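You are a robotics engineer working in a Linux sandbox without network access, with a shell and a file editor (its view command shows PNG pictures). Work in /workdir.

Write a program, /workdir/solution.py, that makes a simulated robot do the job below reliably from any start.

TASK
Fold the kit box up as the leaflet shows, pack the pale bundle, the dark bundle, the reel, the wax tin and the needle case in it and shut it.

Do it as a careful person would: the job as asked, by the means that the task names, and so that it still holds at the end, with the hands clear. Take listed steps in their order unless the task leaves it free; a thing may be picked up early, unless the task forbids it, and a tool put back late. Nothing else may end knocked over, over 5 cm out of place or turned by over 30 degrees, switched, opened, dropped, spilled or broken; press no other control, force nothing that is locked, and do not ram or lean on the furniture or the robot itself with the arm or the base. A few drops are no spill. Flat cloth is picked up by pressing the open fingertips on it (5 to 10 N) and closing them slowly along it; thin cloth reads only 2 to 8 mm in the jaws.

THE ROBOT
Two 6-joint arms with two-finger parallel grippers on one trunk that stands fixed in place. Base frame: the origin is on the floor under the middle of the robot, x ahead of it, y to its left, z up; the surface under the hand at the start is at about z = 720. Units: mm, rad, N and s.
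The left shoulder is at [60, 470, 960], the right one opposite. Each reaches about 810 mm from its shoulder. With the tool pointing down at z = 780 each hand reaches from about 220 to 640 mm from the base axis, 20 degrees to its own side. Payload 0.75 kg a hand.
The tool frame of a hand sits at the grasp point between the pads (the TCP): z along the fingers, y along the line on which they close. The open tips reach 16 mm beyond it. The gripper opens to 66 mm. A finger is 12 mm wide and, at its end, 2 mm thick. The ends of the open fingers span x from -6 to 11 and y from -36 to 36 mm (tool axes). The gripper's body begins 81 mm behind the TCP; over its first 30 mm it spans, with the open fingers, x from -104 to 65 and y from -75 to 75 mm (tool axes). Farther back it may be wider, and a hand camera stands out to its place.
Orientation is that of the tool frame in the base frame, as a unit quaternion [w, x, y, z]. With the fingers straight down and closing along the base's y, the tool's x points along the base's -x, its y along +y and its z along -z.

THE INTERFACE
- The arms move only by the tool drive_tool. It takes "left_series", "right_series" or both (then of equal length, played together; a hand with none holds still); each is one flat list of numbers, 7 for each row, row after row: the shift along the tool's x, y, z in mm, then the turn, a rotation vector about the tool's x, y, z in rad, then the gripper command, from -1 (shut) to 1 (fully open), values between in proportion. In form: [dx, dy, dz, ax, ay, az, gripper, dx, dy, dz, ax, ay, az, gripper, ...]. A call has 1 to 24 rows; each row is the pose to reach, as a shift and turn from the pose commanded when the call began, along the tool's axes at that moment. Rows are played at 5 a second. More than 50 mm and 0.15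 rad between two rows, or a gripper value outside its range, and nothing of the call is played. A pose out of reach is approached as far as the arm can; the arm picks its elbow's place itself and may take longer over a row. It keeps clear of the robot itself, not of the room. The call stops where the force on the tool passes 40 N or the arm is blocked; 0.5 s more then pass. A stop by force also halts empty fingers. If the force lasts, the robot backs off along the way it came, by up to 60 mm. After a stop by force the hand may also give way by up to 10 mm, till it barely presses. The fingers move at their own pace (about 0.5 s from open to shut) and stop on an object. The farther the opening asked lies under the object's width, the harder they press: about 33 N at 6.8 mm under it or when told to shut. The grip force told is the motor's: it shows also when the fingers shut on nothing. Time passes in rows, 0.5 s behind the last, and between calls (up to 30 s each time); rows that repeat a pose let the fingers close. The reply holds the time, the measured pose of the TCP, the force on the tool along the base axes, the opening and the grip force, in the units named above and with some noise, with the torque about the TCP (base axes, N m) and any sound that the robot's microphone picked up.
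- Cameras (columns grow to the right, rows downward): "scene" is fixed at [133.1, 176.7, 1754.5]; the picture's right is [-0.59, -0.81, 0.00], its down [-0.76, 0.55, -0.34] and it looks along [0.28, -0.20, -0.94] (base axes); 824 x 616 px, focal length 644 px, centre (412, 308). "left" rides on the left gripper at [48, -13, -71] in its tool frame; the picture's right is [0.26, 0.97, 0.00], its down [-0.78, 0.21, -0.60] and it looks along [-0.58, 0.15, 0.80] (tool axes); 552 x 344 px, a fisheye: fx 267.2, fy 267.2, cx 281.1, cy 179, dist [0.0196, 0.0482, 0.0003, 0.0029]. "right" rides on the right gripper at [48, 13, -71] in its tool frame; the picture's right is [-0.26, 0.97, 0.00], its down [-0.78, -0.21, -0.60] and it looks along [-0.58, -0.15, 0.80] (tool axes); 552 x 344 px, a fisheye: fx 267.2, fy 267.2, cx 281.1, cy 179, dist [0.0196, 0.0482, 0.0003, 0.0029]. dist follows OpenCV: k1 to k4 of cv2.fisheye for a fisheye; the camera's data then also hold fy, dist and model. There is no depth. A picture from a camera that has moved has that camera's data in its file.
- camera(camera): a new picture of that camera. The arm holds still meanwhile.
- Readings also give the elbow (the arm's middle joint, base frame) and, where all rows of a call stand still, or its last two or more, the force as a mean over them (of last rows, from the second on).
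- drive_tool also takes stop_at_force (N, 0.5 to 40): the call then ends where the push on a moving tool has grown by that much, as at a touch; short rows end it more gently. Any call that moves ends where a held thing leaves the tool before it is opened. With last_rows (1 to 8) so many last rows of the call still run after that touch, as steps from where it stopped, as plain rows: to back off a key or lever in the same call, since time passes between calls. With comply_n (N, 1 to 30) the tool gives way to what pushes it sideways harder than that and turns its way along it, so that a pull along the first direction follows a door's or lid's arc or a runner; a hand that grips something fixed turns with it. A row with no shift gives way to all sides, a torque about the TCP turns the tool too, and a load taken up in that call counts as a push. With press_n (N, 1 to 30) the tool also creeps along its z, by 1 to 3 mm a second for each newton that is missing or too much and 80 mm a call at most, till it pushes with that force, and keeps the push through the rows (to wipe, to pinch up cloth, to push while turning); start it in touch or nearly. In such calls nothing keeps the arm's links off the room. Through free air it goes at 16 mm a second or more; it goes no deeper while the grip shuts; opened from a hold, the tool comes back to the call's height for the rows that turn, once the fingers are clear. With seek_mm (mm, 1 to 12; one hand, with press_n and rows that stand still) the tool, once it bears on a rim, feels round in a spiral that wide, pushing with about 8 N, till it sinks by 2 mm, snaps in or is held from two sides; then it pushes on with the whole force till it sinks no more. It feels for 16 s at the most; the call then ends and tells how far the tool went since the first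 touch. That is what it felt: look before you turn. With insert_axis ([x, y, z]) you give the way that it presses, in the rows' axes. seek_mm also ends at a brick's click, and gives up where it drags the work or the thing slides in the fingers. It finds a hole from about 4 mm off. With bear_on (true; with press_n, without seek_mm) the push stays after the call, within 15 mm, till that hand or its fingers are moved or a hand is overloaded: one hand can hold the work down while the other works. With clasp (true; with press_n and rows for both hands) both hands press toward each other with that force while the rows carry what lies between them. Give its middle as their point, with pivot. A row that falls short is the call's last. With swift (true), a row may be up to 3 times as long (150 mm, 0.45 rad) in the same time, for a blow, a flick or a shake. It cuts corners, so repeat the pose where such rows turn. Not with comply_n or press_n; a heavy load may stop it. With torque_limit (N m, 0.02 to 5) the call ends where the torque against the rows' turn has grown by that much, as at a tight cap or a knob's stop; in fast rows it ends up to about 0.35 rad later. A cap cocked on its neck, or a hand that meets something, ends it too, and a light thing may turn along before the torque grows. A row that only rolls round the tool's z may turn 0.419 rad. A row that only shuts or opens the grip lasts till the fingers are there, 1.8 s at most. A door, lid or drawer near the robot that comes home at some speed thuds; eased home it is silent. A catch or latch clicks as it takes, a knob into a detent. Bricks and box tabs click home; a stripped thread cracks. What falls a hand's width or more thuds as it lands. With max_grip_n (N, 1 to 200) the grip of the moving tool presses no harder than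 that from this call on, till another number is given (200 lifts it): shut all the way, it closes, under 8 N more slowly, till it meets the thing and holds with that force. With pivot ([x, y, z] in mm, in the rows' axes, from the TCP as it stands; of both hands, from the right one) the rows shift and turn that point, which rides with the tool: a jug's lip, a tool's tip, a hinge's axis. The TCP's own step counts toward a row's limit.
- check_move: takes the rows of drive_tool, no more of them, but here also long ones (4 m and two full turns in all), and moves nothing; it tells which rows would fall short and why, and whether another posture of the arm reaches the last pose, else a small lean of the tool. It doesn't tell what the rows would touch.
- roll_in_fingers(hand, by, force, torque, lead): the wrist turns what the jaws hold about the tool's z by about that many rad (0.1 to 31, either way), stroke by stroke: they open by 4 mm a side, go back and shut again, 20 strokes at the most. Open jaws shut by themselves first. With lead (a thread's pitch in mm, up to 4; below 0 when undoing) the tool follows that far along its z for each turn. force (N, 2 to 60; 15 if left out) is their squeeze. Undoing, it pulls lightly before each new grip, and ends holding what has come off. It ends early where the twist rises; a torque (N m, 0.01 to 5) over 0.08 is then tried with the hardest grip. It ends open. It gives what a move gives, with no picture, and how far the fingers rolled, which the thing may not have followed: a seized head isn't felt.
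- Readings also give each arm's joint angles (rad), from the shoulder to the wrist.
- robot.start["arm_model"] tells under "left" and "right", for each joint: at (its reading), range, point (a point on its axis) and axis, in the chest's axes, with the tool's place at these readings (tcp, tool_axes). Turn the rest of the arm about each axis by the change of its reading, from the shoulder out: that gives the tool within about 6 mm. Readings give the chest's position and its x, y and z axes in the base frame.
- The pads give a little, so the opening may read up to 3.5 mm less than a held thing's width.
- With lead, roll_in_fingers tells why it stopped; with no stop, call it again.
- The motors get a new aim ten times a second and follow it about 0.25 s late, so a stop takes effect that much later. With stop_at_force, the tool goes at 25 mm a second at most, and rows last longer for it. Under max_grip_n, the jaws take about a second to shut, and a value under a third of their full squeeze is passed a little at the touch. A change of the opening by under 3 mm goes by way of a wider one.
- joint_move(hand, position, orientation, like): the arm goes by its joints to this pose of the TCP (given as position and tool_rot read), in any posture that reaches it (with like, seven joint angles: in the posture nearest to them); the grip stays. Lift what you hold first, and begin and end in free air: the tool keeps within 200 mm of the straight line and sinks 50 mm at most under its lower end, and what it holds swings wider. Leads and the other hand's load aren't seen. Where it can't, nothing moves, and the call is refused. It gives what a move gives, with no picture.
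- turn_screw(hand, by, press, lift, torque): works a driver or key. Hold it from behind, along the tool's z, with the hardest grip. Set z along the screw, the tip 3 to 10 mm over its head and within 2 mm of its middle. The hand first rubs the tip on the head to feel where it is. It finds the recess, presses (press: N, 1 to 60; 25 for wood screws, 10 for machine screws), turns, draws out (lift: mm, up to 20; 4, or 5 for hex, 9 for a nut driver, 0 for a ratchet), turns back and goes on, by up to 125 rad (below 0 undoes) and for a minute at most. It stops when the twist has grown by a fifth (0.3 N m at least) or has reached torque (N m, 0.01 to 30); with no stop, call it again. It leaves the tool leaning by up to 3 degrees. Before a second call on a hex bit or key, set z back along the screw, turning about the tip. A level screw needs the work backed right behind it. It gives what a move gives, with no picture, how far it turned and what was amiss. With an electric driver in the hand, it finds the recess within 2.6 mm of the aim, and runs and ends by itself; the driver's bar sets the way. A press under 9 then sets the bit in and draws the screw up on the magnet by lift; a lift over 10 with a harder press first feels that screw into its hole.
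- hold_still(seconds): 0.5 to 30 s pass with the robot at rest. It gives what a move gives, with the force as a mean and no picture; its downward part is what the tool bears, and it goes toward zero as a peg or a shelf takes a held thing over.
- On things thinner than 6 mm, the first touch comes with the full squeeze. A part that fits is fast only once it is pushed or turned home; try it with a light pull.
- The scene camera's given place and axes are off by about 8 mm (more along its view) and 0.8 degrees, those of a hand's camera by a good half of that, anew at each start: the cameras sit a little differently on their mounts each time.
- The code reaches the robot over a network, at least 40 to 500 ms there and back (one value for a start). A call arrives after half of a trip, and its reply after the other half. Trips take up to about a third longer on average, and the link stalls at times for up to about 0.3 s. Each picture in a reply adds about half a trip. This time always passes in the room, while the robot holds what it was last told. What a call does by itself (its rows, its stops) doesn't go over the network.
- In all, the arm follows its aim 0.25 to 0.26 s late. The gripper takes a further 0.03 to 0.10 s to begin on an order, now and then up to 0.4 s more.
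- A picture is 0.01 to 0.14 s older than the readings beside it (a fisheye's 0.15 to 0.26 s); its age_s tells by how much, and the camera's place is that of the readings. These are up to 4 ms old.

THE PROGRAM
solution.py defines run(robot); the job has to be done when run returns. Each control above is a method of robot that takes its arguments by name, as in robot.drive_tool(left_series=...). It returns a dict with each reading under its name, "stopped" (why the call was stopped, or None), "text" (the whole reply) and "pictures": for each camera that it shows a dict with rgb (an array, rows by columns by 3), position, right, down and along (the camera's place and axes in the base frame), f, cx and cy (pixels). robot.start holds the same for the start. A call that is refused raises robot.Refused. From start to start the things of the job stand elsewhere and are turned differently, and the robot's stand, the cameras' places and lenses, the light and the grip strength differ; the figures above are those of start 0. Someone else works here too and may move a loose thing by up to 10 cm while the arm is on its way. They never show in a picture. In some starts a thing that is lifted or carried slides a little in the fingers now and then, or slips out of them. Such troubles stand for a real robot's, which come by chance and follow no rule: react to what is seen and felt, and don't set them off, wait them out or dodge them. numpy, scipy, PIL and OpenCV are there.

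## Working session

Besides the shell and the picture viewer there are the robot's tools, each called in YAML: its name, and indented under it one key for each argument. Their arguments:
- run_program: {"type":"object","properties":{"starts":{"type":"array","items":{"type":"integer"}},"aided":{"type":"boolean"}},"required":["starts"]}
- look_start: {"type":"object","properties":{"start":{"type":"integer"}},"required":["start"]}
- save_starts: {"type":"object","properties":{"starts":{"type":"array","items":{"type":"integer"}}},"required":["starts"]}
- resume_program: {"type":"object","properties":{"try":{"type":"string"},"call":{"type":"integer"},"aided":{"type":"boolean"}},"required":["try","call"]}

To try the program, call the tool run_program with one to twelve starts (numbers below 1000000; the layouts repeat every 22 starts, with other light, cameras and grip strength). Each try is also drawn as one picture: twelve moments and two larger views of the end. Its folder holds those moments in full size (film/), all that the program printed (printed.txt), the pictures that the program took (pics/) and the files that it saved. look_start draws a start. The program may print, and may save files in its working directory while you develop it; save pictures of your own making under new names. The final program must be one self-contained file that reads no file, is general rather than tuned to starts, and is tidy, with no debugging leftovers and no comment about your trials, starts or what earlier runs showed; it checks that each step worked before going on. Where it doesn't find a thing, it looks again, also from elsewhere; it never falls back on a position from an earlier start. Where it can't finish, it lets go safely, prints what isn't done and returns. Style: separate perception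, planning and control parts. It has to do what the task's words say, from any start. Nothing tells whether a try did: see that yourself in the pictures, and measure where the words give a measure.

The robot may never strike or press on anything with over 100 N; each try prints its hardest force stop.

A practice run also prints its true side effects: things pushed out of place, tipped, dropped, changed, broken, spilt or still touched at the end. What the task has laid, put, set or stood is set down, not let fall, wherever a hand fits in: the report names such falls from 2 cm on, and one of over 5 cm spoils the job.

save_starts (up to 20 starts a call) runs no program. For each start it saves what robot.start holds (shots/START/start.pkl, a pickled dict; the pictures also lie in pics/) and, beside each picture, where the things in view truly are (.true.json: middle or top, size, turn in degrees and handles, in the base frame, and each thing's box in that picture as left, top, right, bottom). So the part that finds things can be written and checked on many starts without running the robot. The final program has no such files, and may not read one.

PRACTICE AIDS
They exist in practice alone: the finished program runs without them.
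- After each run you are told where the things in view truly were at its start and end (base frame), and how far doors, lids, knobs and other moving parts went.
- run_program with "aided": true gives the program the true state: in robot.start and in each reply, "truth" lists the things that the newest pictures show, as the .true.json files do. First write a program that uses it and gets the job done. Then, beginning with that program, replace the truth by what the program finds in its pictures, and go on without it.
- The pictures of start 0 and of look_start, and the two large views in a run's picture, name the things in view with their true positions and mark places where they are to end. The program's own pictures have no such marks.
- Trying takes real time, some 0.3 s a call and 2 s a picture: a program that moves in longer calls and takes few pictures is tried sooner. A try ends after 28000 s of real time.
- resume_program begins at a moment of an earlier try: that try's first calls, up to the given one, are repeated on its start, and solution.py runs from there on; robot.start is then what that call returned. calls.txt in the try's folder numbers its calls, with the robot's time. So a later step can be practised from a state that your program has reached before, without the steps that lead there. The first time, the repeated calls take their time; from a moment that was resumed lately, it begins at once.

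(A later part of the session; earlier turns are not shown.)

```bash
cd /workdir && cat $(ls -d runs/* | tail -1)/log.txt | sed 's/front=[0-9]* ridge=[0-9]* inner=[0-9]* //; s/s[LR]=[89][0-9] fe[LR]=[89][0-9] be[LR]=[89][0-9]//g' | cut -c1-170
```

```text
## dragged t=879 call 586 [402.5 -59.5  -0.2]  
saved s5 after call 586
   Style(lean=35, flip=1) 44.0
  down     l [-94.  206.7   6.2] lag [-0.   2.5  0. ] F [-6 13 27] w 66.0 | holder [ 0.  -0.8  0.1] #602 
  shove    l [-93.9 206.9   5.9] lag [-1.4  0.2 -0.3] F [-16   7  17] w 66.0 | holder [-1.8 -1.8 -0.1] #604 
  shove    l [-88.1 208.4   5.8] lag [ 4.3  1.5 -0.1] F [-15   5  17] w 66.1 | holder [-1.7 -1.9 -0.4] #606 
   offset 0.1347293549516202 -0.39274631910427615
  lifted   l [-58.8 221.6  34. ] lag [18.9 13.1 -0.9] F [-1  1 -6] w 65.8 | holder [-1.8 -1.  -0.1] #608 
## measure t=912 call 611 [397.7 -59.1  -1.2]  
  down     l [-94.4 204.9   6.2] lag [-1.6  2.7  0. ] F [-10  15  32] w 66.0 | holder [-1.5 -1.  -0.1] #613 
  shove    l [-91.5 205.9   5.9] lag [ 1.4  1.  -0.3] F [-13   3  16] w 66.0 | holder [-1.7 -1.2 -0.3] #615 
  shove    l [-86.  208.4   5.4] lag [ 4.   2.4 -0.4] F [-14   1  11] w 66.0 | holder [-1.7 -1.3 -0.3] #617 
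   offset -0.8769840816816146 -0.7188894492720692
  lifted   l [-57.7 220.9  34.1] lag [18.  12.3 -0.5] F [-1  1 -6] w 65.8 | holder [-2.1 -1.3 -0. ] #619 
## measure t=922 call 622 [395.  -59.   -1.9]  
  down     l [-94.6 204.4   5.9] lag [-2.   3.5 -0.3] F [-11  17  33] w 66.0 | holder [-1.8 -1.3 -0.1] #624 
  shove    l [-94.5 204.6   5.7] lag [-1.3  0.2 -0.2] F [-17   9  20] w 66.0 | holder [-1.8 -1.4 -0.3] #626 
  shove    l [-93.3 204.9   5.3] lag [-0.4  0.2 -0.4] F [-18   7  21] w 66.0 | holder [-2.2 -1.6 -0.3] #628 
  shove    l [-87.1 206.6   5.3] lag [4.7 1.7 0. ] F [-19   4  14] w 66.0 | holder [-3.  -2.3 -0.3] #630 
   offset 0.30867803526386794 -0.8880990551026571
  lifted   l [-59.3 219.8  34.2] lag [17.4 12.8 -0.2] F [ 0  0 -5] w 65.8 | holder [-3.  -1.9 -0.2] #632 
## measure t=933 call 635 [393.7 -59.   -2.1]  wL=2 
  down     l [-92.9 203.9   6.1] lag [-1.2  3.2 -0.1] F [-10  13  26] w 66.0 | holder [-2.8 -1.9 -0.1] #637 
  shove    l [-92.7 204.2   5.8] lag [-1.2  0.3 -0.3] F [-17   7  18] w 66.0 | holder [-2.6 -1.9 -0.5] #639 
  shove    l [-92.7 204.8   5.4] lag [-1.6  0.5 -0.3] F [-18   4  15] w 66.0 | holder [-2.9 -2.  -0.4] #641 
  shove    l [-85.8 207.6   5. ] lag [ 5.4  2.7 -0.4] F [-15   2  12] w 66.0 | holder [-2.8 -2.1 -0.4] #643 
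   offset -0.13228159975409629 -1.1640482456560903
  lifted   l [-79.2 208.6  28.7] lag [-3.7  0.7 -5.5] F [-9 -3 -8] w 66.0 | holder [-2.8 -1.6 -0. ] #645 wL=34
## measure t=944 call 648 [392.8 -58.6  -2.5]  wL=12 
   2       l [-81.8 199.8  19.6] lag [-6.6 -0.7 -3.5] F [-9 -1 -7] w 66.0 | holder [-2.6 -1.6 -0.1] #651 wL=28
   5       l [-53.7 201.9  38.5] lag [5.5 0.8 2.1] F [-5 -3 -6] w 46.8 | holder [-1.1 -2.2 -0.2] #653 wL=88
   8       l [-43.2 202.5  33. ] lag [4.2 0.9 0.9] F [-7  2  8] w 25.8 | holder [-1.2 -2.   0. ] #655 wL=126
   11      l [-37.3 200.8  13.1] lag [-6.7 -1.5 -3.1] F [-6  3  9] w 25.8 | holder [-1.  -1.9 -0.1] #657 wL=165
   14      l [-37.  200.8  13.1] lag [-6.4 -1.4 -3.1] F [-9  3  8] w 26.0 | holder [-1.  -1.9 -0.1] #659 wL=165
## measure t=959 call 663 [394.4 -59.2  -2.6]  wL=90 
## measure t=966 call 667 [393.  -61.7  -2.6]  wL=90 
## wing t=971 call 669 [393.  -61.8  -2.6]  wL=90 
   Style(lean=-25, flip=-1) 34.0
  down     l [ 95.9 204.3   4.8] lag [ 2.   0.6 -0.7] F [-13   8  17] w 64.8 | holder [ 0.  -1.5  0.1] #685 
  shove    l [ 88.2 203.5   5.6] lag [-6.1 -0.8  0.8] F [ 7  0 -2] w 66.0 | holder [-0.3 -1.5  0.4] #687 
   offset 0.35356617223242387 0.14106306469238916
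  lifted   l [ 58.7 191.6  29.5] lag [-19.3 -11.9  -5.5] F [12 -5 -6] w 65.9 | holder [-0.3 -1.5  0.3] #689 wR=8
## measure t=1006 call 692 [392.5 -63.8  -2.5]  wL=90  wR=8
  down     l [ 95.  207.9   4.9] lag [ 0.6  2.4 -0.6] F [-2  2 18] w 64.6 | holder [-0.1 -2.3  0.1] #694 
  shove    l [ 87.9 207.6   5.7] lag [-5.6 -0.4  0.8] F [7 3 5] w 66.0 | holder [-0.4 -2.1  0.3] #696 
   offset -0.4757337846192594 0.24647152027557695
  lifted   l [ 71.8 206.5  33.7] lag [-6.2 -1.1 -1.4] F [16 -5 -5] w 66.0 | holder [-0.4 -2.1  0.3] #698 wR=51
## measure t=1015 call 701 [392.3 -63.9  -2.4]  wL=90  wR=22
   2       l [ 69.5 202.3  25.4] lag [-5.  -3.3 -1.5] F [16 -7 -8] w 66.0 | holder [-0.5 -2.2  0.3] #704 wR=53
   5       l [ 59.3 204.8  34. ] lag [-1.3 -0.8 -2.2] F [16 -7 -8] w 43.1 | holder [-0.5 -2.2  0.3] #706 wR=86
   8       l [ 54.5 206.9  35. ] lag [5.7 1.2 3.9] F [11 -5 -4] w 26.6 | holder [-0.6 -2.4  0.2] #708 wR=110
   11      l [ 37.8 208.9  14.5] lag [ 4.3  3.2 -1.3] F [ 3 -2  8] w 25.9 | holder [-0.5 -2.5  0.2] #710 wR=162
   14      l [ 36.9 209.   13.4] lag [ 3.4  3.3 -2.4] F [-1  2  5] w 26.3 | holder [-0.5 -2.5  0.1] #712 wR=164
## measure t=1030 call 716 [392.5 -64.2  -2.3]  wL=90  wR=89
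## measure t=1037 call 720 [391.6 -67.7  -2.2]  wL=90  wR=89
## wing t=1042 call 722 [391.5 -67.7  -2.2]  wL=90  wR=89
   Style(lean=20, flip=1) 34.0
  down     l [ -3.5 315.4   4.8] lag [ 1.  -0.5 -0.2] F [-10   4  20] w 65.6 | holder [ 0.2 -1.1  0.4] #738 
  shove    l [ -3.  310.3   5.2] lag [ 0.5 -3.7  0.4] F [-8 12 11] w 66.0 | holder [ 0.2 -1.2  0.3] #740 
   offset 0.3219936186215018 0.12182699037430211
  lifted   l [ -9.3 284.4  35.8] lag [ -6.3 -16.    2.2] F [ 1  0 -4] w 65.7 | holder [ 0.  -1.2  0.3] #742 flap=13
## measure t=1072 call 745 [391.6 -67.3  -2.2] flap=13  wL=90  wR=89
   2       l [ -4.8 301.3  23. ] lag [-0.1  3.4  0.2] F [-3 10 -4] w 66.0 | holder [-0.2 -1.4  0.2] #748 flap=36
   5       l [ -4.7 275.3  35.8] lag [-0.1 -7.8  1.2] F [-6  8  3] w 44.1 | holder [-0.2 -1.3  0.3] #750 flap=98
   8       l [ -4.2 271.5  25.4] lag [ 0.4  0.9 -4.2] F [-9  7  6] w 26.1 | holder [-0.2 -1.3  0.3] #752 flap=128
   11      l [ -3.3 260.5  10.9] lag [ 1.3  4.8 -1.4] F [-8  5  6] w 25.8 | holder [-0.3 -1.3  0.4] #754 flap=169
   14      l [ -3.2 260.2  10.1] lag [ 1.4  4.5 -2.2] F [-5  4  5] w 26.0 | holder [-0.3 -1.3  0.3] #756 flap=170
## measure t=1088 call 760 [391.2 -67.7  -2.3] flap=93  wL=90  wR=89
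## measure t=1094 call 764 [390.9 -67.9  -2.3] flap=93  wL=90  wR=89
## wing t=1098 call 766 [390.7 -67.9  -2.3] flap=93  wL=90  wR=89
saved s6 after call 766
   Style(lean=-5, flip=-1) 10.0
  gripped  l [  6.7 298.8  23.6] lag [ 1.9 -0.9  3.9] F [-8  4 14] w 1.9 | holder [0.5 0.2 0.2] #781 
   1       l [  6.4 282.7  86.6] lag [ 1.7 -1.3  1.5] F [-5  6  1] w 1.8 | holder [0.4 0.3 0.3] #783 flap=88 lid=8
   3       l [  5.  238.5 158.5] lag [ 0.3  1.8 -0.3] F [-5  9 -3] w 1.8 | holder [0.1 0.5 0.4] #785 flap=76 lid=11
## measure t=1138 call 789 [391.2 -67.1  -2. ] back=4 flap=93  wL=90  wR=89
## measure t=1149 call 794 [391.2 -67.2  -2. ] back=4 flap=93  wL=90  wR=89
## lifted t=1155 call 800 [390.8 -67.2  -1.7] back=4 lid=-2 flap=89  wL=90  wR=89
   Style(lean=-35, flip=-1) 34.0
  down     l [  3.1 276.2   5.9] lag [-0.8  1.1 -0.3] F [-11   7  26] w 66.0 | holder [ 1.2  0.6 -0. ] #815 
  shove    l [  2.3 275.1   5.6] lag [-0.8  0.4 -0.3] F [-2  8  6] w 66.0 | holder [ 1.2  0.6 -0.1] #817 
  shove    l [  0.8 269.8   5.6] lag [-1.6 -3.8  0. ] F [-6 16 14] w 66.0 | holder [ 1.2  0.7 -0.2] #819 
   offset 0.7076068908393891 -0.5412694308216714
  lifted   l [ -4.1 211.  146.5] lag [-4.8 -5.  -1.1] F [ 1  0 -7] w 65.8 | holder [ 1.1  0.9 -0. ] #821 flap=93 lid=12
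## measure t=1198 call 824 [392.8 -65.5  -2.4] back=4 lid=-3 flap=89  wL=90  wR=89
  down     l [  2.3 277.8   5.7] lag [-1.9  2.6 -0.5] F [-14   8  28] w 66.0 | holder [1.9 1.  0.1] #826 
  shove    l [  1.5 277.2   5.4] lag [-0.8  0.9 -0.3] F [-6 15 21] w 66.0 | holder [1.8 0.9 0. ] #828 
  shove    l [ -0.7 269.    5.1] lag [-2.3 -6.7 -0.3] F [ 0 12  7] w 66.0 | holder [1.6 1.  0. ] #830 flap=92
   offset -0.1342922668555135 -1.0378746635070684
  lifted   l [ -5.9 209.7 145.9] lag [-4.8 -5.4 -1.2] F [ 1  0 -6] w 65.8 | holder [1.6 1.2 0.2] #832 flap=93 lid=11
## measure t=1213 call 835 [393.3 -65.1  -2.2] back=4 lid=-3 flap=92  wL=90  wR=89
  down     l [  3.3 277.1   5.8] lag [-0.8  1.9 -0.3] F [-10   7  19] w 66.0 | holder [2.  1.3 0.1] #837 
  shove    l [  2.6 274.4   5.5] lag [-0.7 -1.2 -0.3] F [-5 13 14] w 66.0 | holder [1.8 1.2 0. ] #839 
  shove    l [ -0.3 267.8   5.6] lag [-2.9 -5.1  0.1] F [-7 14 17] w 66.0 | holder [2.1 1.1 0. ] #841 flap=96
   offset -1.3563382728349331 -0.5484300974076177
  lifted   l [ -4.7 206.3 145.9] lag [-4.1 -7.6 -1.6] F [ 1  2 -7] w 65.8 | holder [1.8 1.2 0.2] #843 lid=11
## measure t=1229 call 846 [393.6 -65.1  -2.3] back=4 lid=-3 flap=93  wL=90  wR=89
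## measure t=1231 call 849 [393.5 -65.1  -2.2] back=4 lid=-3 flap=93  wL=90  wR=89
## measure t=1242 call 854 [393.5 -65.7  -2.4] back=6 lid=-3 flap=93  wL=90  wR=89
## lid up t=1248 call 860 [393.7 -65.7  -2.4] back=6 lid=-3 flap=93  wL=90  wR=89
saved s7 after call 860
```

```bash
cd /workdir; ls; wc -l src/* dev/*.py; cat mk.sh
```

```text
__pycache__
cal
dev
mk.sh
pics
runs
shots
solution.py
src
start0
tmp
   111 src/10_geometry.py
   157 src/20_card.py
   155 src/30_arm.py
   221 src/40_vision.py
    82 src/60_plan.py
   223 src/65_strokes.py
   183 src/70_control.py
   234 src/80_fold.py
    15 dev/cal1.py
    25 dev/cal2.py
    10 dev/cal3.py
    31 dev/cal4.py
    40 dev/cal5.py
    18 dev/cal6.py
    18 dev/cal7.py
    35 dev/dry.py
    21 dev/e1.py
    29 dev/e10.py
    29 dev/e11.py
    16 dev/e12.py
    24 dev/e13.py
    18 dev/e14.py
    20 dev/e15.py
    20 dev/e2.py
    28 dev/e3.py
    21 dev/e4.py
    18 dev/e5.py
    22 dev/e6.py
    23 dev/e7.py
    18 dev/e8.py
    19 dev/e9.py
     4 dev/ed.py
    20 dev/fing.py
    37 dev/fing2.py
    14 dev/geo.py
    14 dev/kin0.py
    11 dev/leaf.py
    81 dev/lib0.py
     4 dev/load.py
    11 dev/off.py
    19 dev/ortho.py
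     7 dev/p1.py
    17 dev/p2.py
    22 dev/srv.py
    22 dev/srv2.py
    14 dev/srv3.py
    20 dev/stiff.py
    13 dev/t1.py
    19 dev/t2.py
    22 dev/tcal.py
    29 dev/tile.py
    65 dev/v0.py
   101 dev/x.py
  2450 total
#!/bin/bash
# mk.sh experiment [state.pkl]
cd /workdir
{ for f in src/*.py; do cat $f; echo; echo; done; cat dev/x.py
if [ -n "$2" ]; then python3 -c "
import sys,base64,zlib
print('import base64,zlib;STATE=pickle.loads(zlib.decompress(base64.b64decode(%r)))'%base64.b64encode(zlib.compress(open(sys.argv[1],'rb').read())))" $2; fi
for e in ${1//,/ }; do cat dev/$e.py; done; } > solution.py
python3 -m py_compile solution.py
```

```bash
cd /workdir; cat src/10_geometry.py src/20_card.py src/30_arm.py
```

```text
"""Fold the kit box as its leaflet shows, pack the five things and shut it.

Units are mm, N and degrees unless a name says otherwise; joint angles are in rad.
Poses are 4 x 4 matrices.
"""
import itertools
from collections import namedtuple

import cv2
import numpy as np
from scipy.spatial.transform import Rotation


# ======================================================================================
# Geometry
# ======================================================================================

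TABLE = 720.0
HANDS = ("left", "right")
EX, EY, EZ = np.eye(3)


class Trouble(Exception):
    """A step did not work and cannot be put right."""


def other(hand):
    return HANDS[hand == "left"]


def vec(*values):
    return np.array(values, float)


def unit(v):
    v = np.asarray(v, float)
    return v / (np.linalg.norm(v, axis=-1, keepdims=True) + 1e-12)


def sind(degrees):
    return np.sin(np.radians(degrees))


def cosd(degrees):
    return np.cos(np.radians(degrees))


def wrap(degrees, period=360.0):
    return (degrees + period / 2) % period - period / 2


def spin(rotation_vector):
    return cv2.Rodrigues(np.asarray(rotation_vector, float))[0]


def turn(axis, degrees):
    return spin(unit(axis) * np.radians(degrees))


def rotation_vector(rotation):
    return Rotation.from_matrix(rotation).as_rotvec()


def pose(rotation=np.eye(3), position=(0, 0, 0)):
    result = np.eye(4)
    result[:3, :3], result[:3, 3] = rotation, position
    return result


def turn_about(point, axis, degrees):
    rotation = turn(axis, degrees)
    return pose(rotation, point - rotation @ point)


def shifted(transform, shift):
    return pose(position=shift) @ transform


def raised(transform, height):
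    return shifted(transform, height * EZ)


def part_of(step, share):
    return pose(spin(rotation_vector(step[:3, :3]) * share), step[:3, 3] * share)


def nudge(six):
    """Pose of a shift (first three numbers) and a turn in degrees (last three)."""
    return pose(spin(np.radians(six[3:])), six[:3])


def carry(transform, points):
    return np.asarray(points, float) @ transform[:3, :3].T + transform[:3, 3]


def inverse(transform):
    return np.linalg.inv(transform)


def twists(transform):
    """Motions (columns: speed at the origin, turn) of a frame per mm along and per degree about its axes."""
    axes, origin = transform[:3, :3], transform[:3, 3]
    turns = np.radians(axes)
    return np.block([[axes, np.cross(origin, turns.T).T], [np.zeros((3, 3)), turns]])


def on_table(place):
    """Pose of something that lies on the table at (x, y, yaw)."""
    return pose(turn(EZ, place[2]), (place[0], place[1], TABLE))


# ======================================================================================
# The card: its panels as they lie flat (x across, y toward the lid, origin under the floor's middle)
# ======================================================================================

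THICK = 2.5
SIDE_X, SIDE_END, WALL_Y, WALL = 81.5, 83.2, 86.6, 51.2
RIDGE, INNER = 6.9, 49.0
LID_X, LID, WING, FLAP = 77.0, 162.8, 43.5, 42.0
LID_Y = WALL_Y + WALL
SIGNS = (-1, 1)

Panel = namedtuple("Panel", "parent hinge outward outline")


def _panels():
    def whole(half):
        return half + [(-x, y) for x, y in reversed(half)]

    top, inner, tip = -LID_Y, -LID_Y - RIDGE, LID_Y + LID
    panels = {
        "floor": (None, (0, 0), (0, 1), whole([(SIDE_X, -WALL_Y), (SIDE_X, WALL_Y)])),
        "front": ("floor", (0, -WALL_Y), (0, -1), whole([(83.5, top), (83.5, -WALL_Y)])),
        "ridge": ("front", (0, top), (0, -1), whole([(79.3, inner), (79.3, top)])),
        "inner": ("ridge", (0, inner), (0, -1), whole([(76, inner - INNER), (79.3, inner)])),
        "back": ("floor", (0, WALL_Y), (0, 1), whole([(SIDE_X, WALL_Y), (SIDE_X, LID_Y)])),
        "lid": ("back", (0, LID_Y), (0, 1), whole([(LID_X, LID_Y), (LID_X, tip)])),
        "flap": ("lid", (0, tip), (0, 1), whole([(73, tip), (60.3, tip + FLAP)])),
    }
    for s in SIGNS:
        pairs = {
            "side": ("floor", (SIDE_X, 0), (1, 0),
                     [(SIDE_X, -SIDE_END), (133, -SIDE_END), (133, SIDE_END), (SIDE_X, SIDE_END)]),
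            "front ear": (("side", s), (108, -SIDE_END), (0, -1),
                          [(85, -142.5), (120.3, -142.5), (131.5, -123), (131.5, -SIDE_END), (85, -SIDE_END)]),
            "back ear": (("side", s), (108, SIDE_END), (0, 1),
                         [(85, SIDE_END), (131.5, SIDE_END), (131.5, 121), (120, 141), (85, 141)]),
            "wing": ("lid", (LID_X, 220), (1, 0),
                     [(LID_X, 143), (91, 149), (104, 163), (120.5, 190), (120.5, 275), (LID_X, 292.5)]),
            "tab": ("inner", (45, inner - INNER), (0, -1),
                    [(30, -196.4), (59, -196.4), (61, inner - INNER), (28, inner - INNER)]),
        }
        for name, (parent, hinge, outward, outline) in pairs.items():
            panels[name, s] = (parent, (s * hinge[0], hinge[1]), (s * outward[0], outward[1]),
                               [(s * x, y) for x, y in outline[::s]])
    return {name: Panel(parent, vec(*hinge, THICK / 2), vec(*outward, 0), np.array(outline, float))
            for name, (parent, hinge, outward, outline) in panels.items()}


PANELS = _panels()
EARS = list(itertools.product(("front ear", "back ear"), SIGNS))


def _rim(panel, step=5.0):
    """Points along a panel's outline, with the outward direction at each."""
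    points, normals = [], []
    for a, b in zip(panel.outline, np.roll(panel.outline, -1, axis=0)):
        length = np.linalg.norm(b - a)
        if length > 12:
            along = (b - a) / length
            for distance in np.linspace(3, length - 3, int(length / step)):
                points.append((*(a + along * distance), THICK / 2))
                normals.append((along[1], -along[0], 0))
    return np.array(points), np.array(normals)


RIMS = {name: _rim(panel) for name, panel in PANELS.items()}


class Box:
    """Where the card lies (x, y, yaw) and how far each panel is folded."""

    def __init__(self, place, folds=()):
        self.place = np.array(place, float)
        self.folds = dict.fromkeys(PANELS, 0.0)
        self.folds.update(folds)

    def folded(self, folds):
        return Box(self.place, {**self.folds, **folds})

    def frames(self):
        """Each panel's transform from flat card coordinates to the room."""
        frames = {None: on_table(self.place)}
        for name, panel in PANELS.items():
            frames[name] = frames[panel.parent] @ turn_about(panel.hinge, np.cross(panel.outward, EZ), self.folds[name])
        del frames[None]
        return frames

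    def first_hit(self, eye, points, frames=None):
        """Distance from the eye to the card along the ray through each point; inf where it misses."""
        nearest = np.full(len(points), np.inf)
        rays = unit(points - eye)
        for name, frame in (frames or self.frames()).items():
            start, local = carry(inverse(frame), eye), rays @ frame[:3, :3]
            distance = (THICK / 2 - start[2]) / np.where(abs(local[:, 2]) < 1e-6, 1e-6, local[:, 2])
            spot = start[:2] + local[:, :2] * distance[:, None]
            outline = PANELS[name].outline
            edges, offsets = np.roll(outline, -1, axis=0) - outline, spot[:, None] - outline
            inside = (edges[:, 0] * offsets[..., 1] >= edges[:, 1] * offsets[..., 0]).all(1) & (distance > 0)
            nearest = np.where(inside, np.minimum(nearest, distance), nearest)
        return nearest

    def distance(self, points, names=PANELS):
        """Distance of each point from these panels."""
        nearest, frames = np.full(len(points), np.inf), self.frames()
        for name in names:
            local, outline = carry(inverse(frames[name]), points), PANELS[name].outline
            edges, offsets = np.roll(outline, -1, axis=0) - outline, local[:, None, :2] - outline
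            inside = (edges[:, 0] * offsets[..., 1] >= edges[:, 1] * offsets[..., 0]).all(1)
            shares = np.clip((offsets * edges).sum(2) / (edges * edges).sum(1), 0, 1)
            beside = np.where(inside, 0, np.linalg.norm(offsets - shares[..., None] * edges, axis=2).min(1))
            nearest = np.minimum(nearest, np.hypot(beside, local[:, 2] - THICK / 2) - THICK / 2)
        return nearest

    def outside(self, name, y):
        """The point on the middle line of a panel's outer face that lies at this y on the flat card."""
        return carry(self.frames()[name], vec(0, y, 0))

    def point(self, x, y, z=0.0):
        return carry(on_table(self.place), vec(x, y, z))

    def way(self, x, y, z=0.0):
        return turn(EZ, self.place[2]) @ vec(x, y, z)


class Crease:
    """A panel's hinge. Angles count from `out`, where the panel points when flat, toward `up`."""

    YIELD, KEPT, STRENGTH = 11.0, 0.6, 0.7

    def __init__(self, box, name):
        panel = PANELS[name]
        frame = box.frames()[panel.parent]
        self.origin, self.out, self.up = carry(frame, panel.hinge), frame[:3, :3] @ panel.outward, frame[:3, 2]
        self.name, self.along, self.rest = name, np.cross(self.out, self.up), box.folds[name]
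        self.length = np.ptp(panel.outline @ np.cross(panel.outward, EZ)[:2])
        self.reach = ((panel.outline - panel.hinge[:2]) @ panel.outward[:2]).max()

    def ray(self, angle):
        return cosd(angle) * self.out + sind(angle) * self.up

    def at(self, angle, radius):
        return self.origin + radius * self.ray(angle)

    def moment(self, angle):
        """N mm that it takes to hold the panel at this angle."""
        farthest = max(angle, self.overfold_for(max(self.rest, 0)))
        share = (angle - self.rest_after(farthest)) / (farthest - self.rest_after(farthest))
        return self.STRENGTH * self.length * (1 + 0.004 * farthest) * max(0.0, share)

    @classmethod
    def rest_after(cls, angle):
        """Where a panel springs back to from this angle."""
        return cls.KEPT * max(0.0, angle - cls.YIELD)

    @classmethod
    def overfold_for(cls, rest):
        return rest / cls.KEPT + cls.YIELD
# ======================================================================================
# The arms: kinematics, and how the true arm differs from its readings
# ======================================================================================

TIP = vec(3.5, 0.0, 16.0)
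OPEN = 66.0
USED_JOINTS = [0, 1, 3, 4, 5, 6]


def reported_pose(reply, hand):
    w, x, y, z = reply[hand + "_tool_rot"]
    return pose(Rotation.from_quat([x, y, z, w]).as_matrix(), reply[hand + "_position"])


def aim(direction, closing, point, at=TIP):
    """Tool pose with the fingers along `direction`, closing along `closing`, and the tool's point `at` on `point`."""
    z = unit(direction)
    y = unit(closing - z * (z @ closing))
    axes = np.stack([np.cross(y, z), y, z], axis=1)
    return pose(axes, point - axes @ at)


def camera_pose(picture):
    axes = np.stack([picture["right"], picture["down"], picture["along"]], axis=1)
    return pose(Rotation.from_matrix(axes).as_matrix(), picture["position"])


def hand_balls(side):
    """Balls (x, y, z, radius) that cover the shut hand, and how each moves along y per mm of opening."""
    balls = []
    for s in SIGNS:
        for depth, count in ((2, 3), (7, 3), (14, 3), (24, 3), (37, 2), (54, 2), (76, 2)):
            radius = 1.5 + 0.165 * depth
            balls += [(x, s * (0.09 * depth + radius - 0.5), 16 - depth, radius, s / 2)
                      for x in np.linspace(radius - 1.25 - 0.36 * min(depth, 60), 8.25 + 0.2 * depth - radius, count)]
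    balls += [(x, y, -96, 16, 0) for x in (-10, 10) for y in np.linspace(-64, 64, 7)]
    balls += [(0, 0, z, 31, 0) for z in (-125, -150, -175, -200)]
    balls += [(x, y, z, 17, 0) for x, z in ((-90, -108), (-72, -118), (-97, -122), (-45, -125)) for y in (-11, 11)]
    balls += [(54, -13 * side, -78, 13, 0), (36, -13 * side, -92, 12, 0)]
    return np.array(balls)[:, :4], np.array(balls)[:, 4:] * (0, 1, 0, 0)


class Arm:
    """Joints: heading, lean of the upper arm from upright, bend of the elbow, and the wrist's roll, pitch and spin.

    `errors` holds the joints' zero errors (degrees), then a nudge of the shoulder and one of the camera's mount.
    """

    SPREAD = vec(1, 1, 1, 2.5, 2.5, 3, 6, 6, 5, 0.4, 0.4, 0.4, 4, 4, 4, 0.5, 0.5, 0.5)
    TOOL_AXES = pose(np.array([[0, 0, 1], [0, 1, 0], [-1, 0, 0]]))
    LOW = vec(-3.0, -1.55, 0.25, -2.95, 0.2, -2.95)
    HIGH = vec(3.0, 1.36, 2.8, 2.95, 2.1, 2.95)
    MASSES = ((1, (0, 0, 208), 0.79), (2, (105, 0, 0), 0.32), (3, (-48, 0, 0), 0.41), (4, (47, 0, 0), 0.115),
              (5, (90, 0, 15), 0.7))

    def __init__(self, hand, start):
        model = start["arm_model"][hand]
        points = np.array(model["point"])[USED_JOINTS]
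        self.side = 1 if hand == "left" else -1
        self.shoulder = points[1] + start["chest position"]
        self.upper, self.fore, self.hand = (np.linalg.norm(a - b) for a, b in (
            (points[2], points[1]), (points[4], points[2]), (points[4], model["tcp"])))
        self.mount = inverse(reported_pose(start, hand)) @ camera_pose(start["pictures"][hand])
        self.errors = np.zeros(18)
        self.balls, self.spread = hand_balls(self.side)

    def links(self, q):
        """Frames at the six joints and at the tool, as the robot believes them."""
        steps = ((EZ, q[0], self.shoulder), (EY, q[1], 0 * EX), (EY, q[2] - np.pi / 2, self.upper * EZ),
                 (EX, q[3], self.fore * EX), (EY, q[4], 0 * EX), (EX, q[5], 0 * EX))
        frames = list(itertools.accumulate((pose(spin(axis * angle), shift) for axis, angle, shift in steps), np.matmul))
        return frames + [frames[-1] @ pose(position=self.hand * EX) @ self.TOOL_AXES]

    @staticmethod
    def joint_axes(frames):
        return np.array([frame[:3, k] for frame, k in zip(frames, (2, 1, 1, 0, 1, 0))])

    def solve(self, tool, near=None):
        """Joint angles for a believed tool pose; the wrist's pitch is positive unless `near` is closer to its twin."""
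        wrist = tool[:3, 3] - self.hand * tool[:3, 2] - self.shoulder
        span = np.linalg.norm(wrist)
        lift, bend = np.arccos(np.clip([
            (self.upper ** 2 + span ** 2 - self.fore ** 2) / (2 * self.upper * span),
            (span ** 2 - self.upper ** 2 - self.fore ** 2) / (2 * self.upper * self.fore)], -1, 1))
        heading, lean = np.arctan2(wrist[1], wrist[0]), np.arccos(wrist[2] / span) - lift
        m = (spin(EZ * heading) @ spin(EY * (lean + bend - np.pi / 2))).T @ tool[:3, :3] @ self.TOOL_AXES[:3, :3].T
        q = vec(heading, lean, bend, np.arctan2(m[1, 0], -m[2, 0]), np.arccos(np.clip(m[0, 0], -1, 1)),
                np.arctan2(m[0, 1], m[0, 2]))
        if near is None:
            return q
        twins = np.array([q, q * [1, 1, 1, 1, -1, 1] + [0, 0, 0, np.pi, 0, np.pi]])
        twins = near + wrap(twins - near, 2 * np.pi)
        return twins[np.argmin(abs(twins - near).sum(1))]

    def seat(self):
        return pose(position=self.shoulder) @ nudge(self.errors[6:12]) @ pose(position=-self.shoulder)

    def true_links(self, q):
        seat = self.seat()
        return [seat @ frame for frame in self.links(q + np.radians(self.errors[:6]))]

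    def true_tool(self, q):
        return self.true_links(q)[-1]

    def true_mount(self):
        return pose(position=self.errors[12:15]) @ self.mount @ nudge(np.r_[0, 0, 0, self.errors[15:]])

    def joints_for(self, tool, near=None):
        """The readings at which the true tool has this pose."""
        zero = np.radians(self.errors[:6])
        return self.solve(inverse(self.seat()) @ tool, None if near is None else near + zero) - zero

    def margin(self, q):
        """How far (rad) the nearest joint is from the end of its comfortable range."""
        return min((q - self.LOW).min(), (self.HIGH - q).min())

    def body(self, q, opening):
        """Balls (x, y, z, radius) that cover the hand and the forearm."""
        frames, balls = self.true_links(q), self.balls + opening * self.spread
        forearm = np.linspace(frames[4][:3, 3], frames[2][:3, 3], 9)[1:]
        return np.r_[np.c_[carry(frames[-1], balls[:, :3]), balls[:, 3]], np.c_[forearm, np.full(8, 32)]]

    def torques(self, frames, point, force):
        """Joint torques (N m) of a force at a point of the hand."""
        levers = point - np.array([frame[:3, 3] for frame in frames[:6]])
        return (np.cross(levers, force) * self.joint_axes(frames)).sum(1) / 1000

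    def weight(self, frames):
        """Joint torques of the arm's own weight."""
        total = np.zeros(6)
        for link, offset, mass in self.MASSES:
            total[:link + 1] += self.torques(frames, carry(frames[link], offset), -9.81 * mass * EZ)[:link + 1]
        return total

    def true_camera(self, reported):
        """True pose of the hand's camera from the reported one, and its motion per unit of each error."""
        frames = self.true_links(self.solve(reported @ inverse(self.mount)))
        camera = frames[-1] @ self.true_mount()
        turns = np.radians(self.joint_axes(frames))
        joints = np.r_[np.cross([frame[:3, 3] for frame in frames[:6]], turns).T, turns.T]
        seat = twists(pose(position=frames[0][:3, 3]))
        return camera, np.c_[joints, seat, twists(frames[-1])[:, :3], twists(camera)[:, 3:]]


class SceneCamera:
    SPREAD = vec(8, 8, 14, 0.8, 0.8, 0.8)

    def __init__(self):
        self.errors = np.zeros(6)

    def true_camera(self, reported):
        camera = reported @ nudge(self.errors)
        return camera, twists(camera)
```

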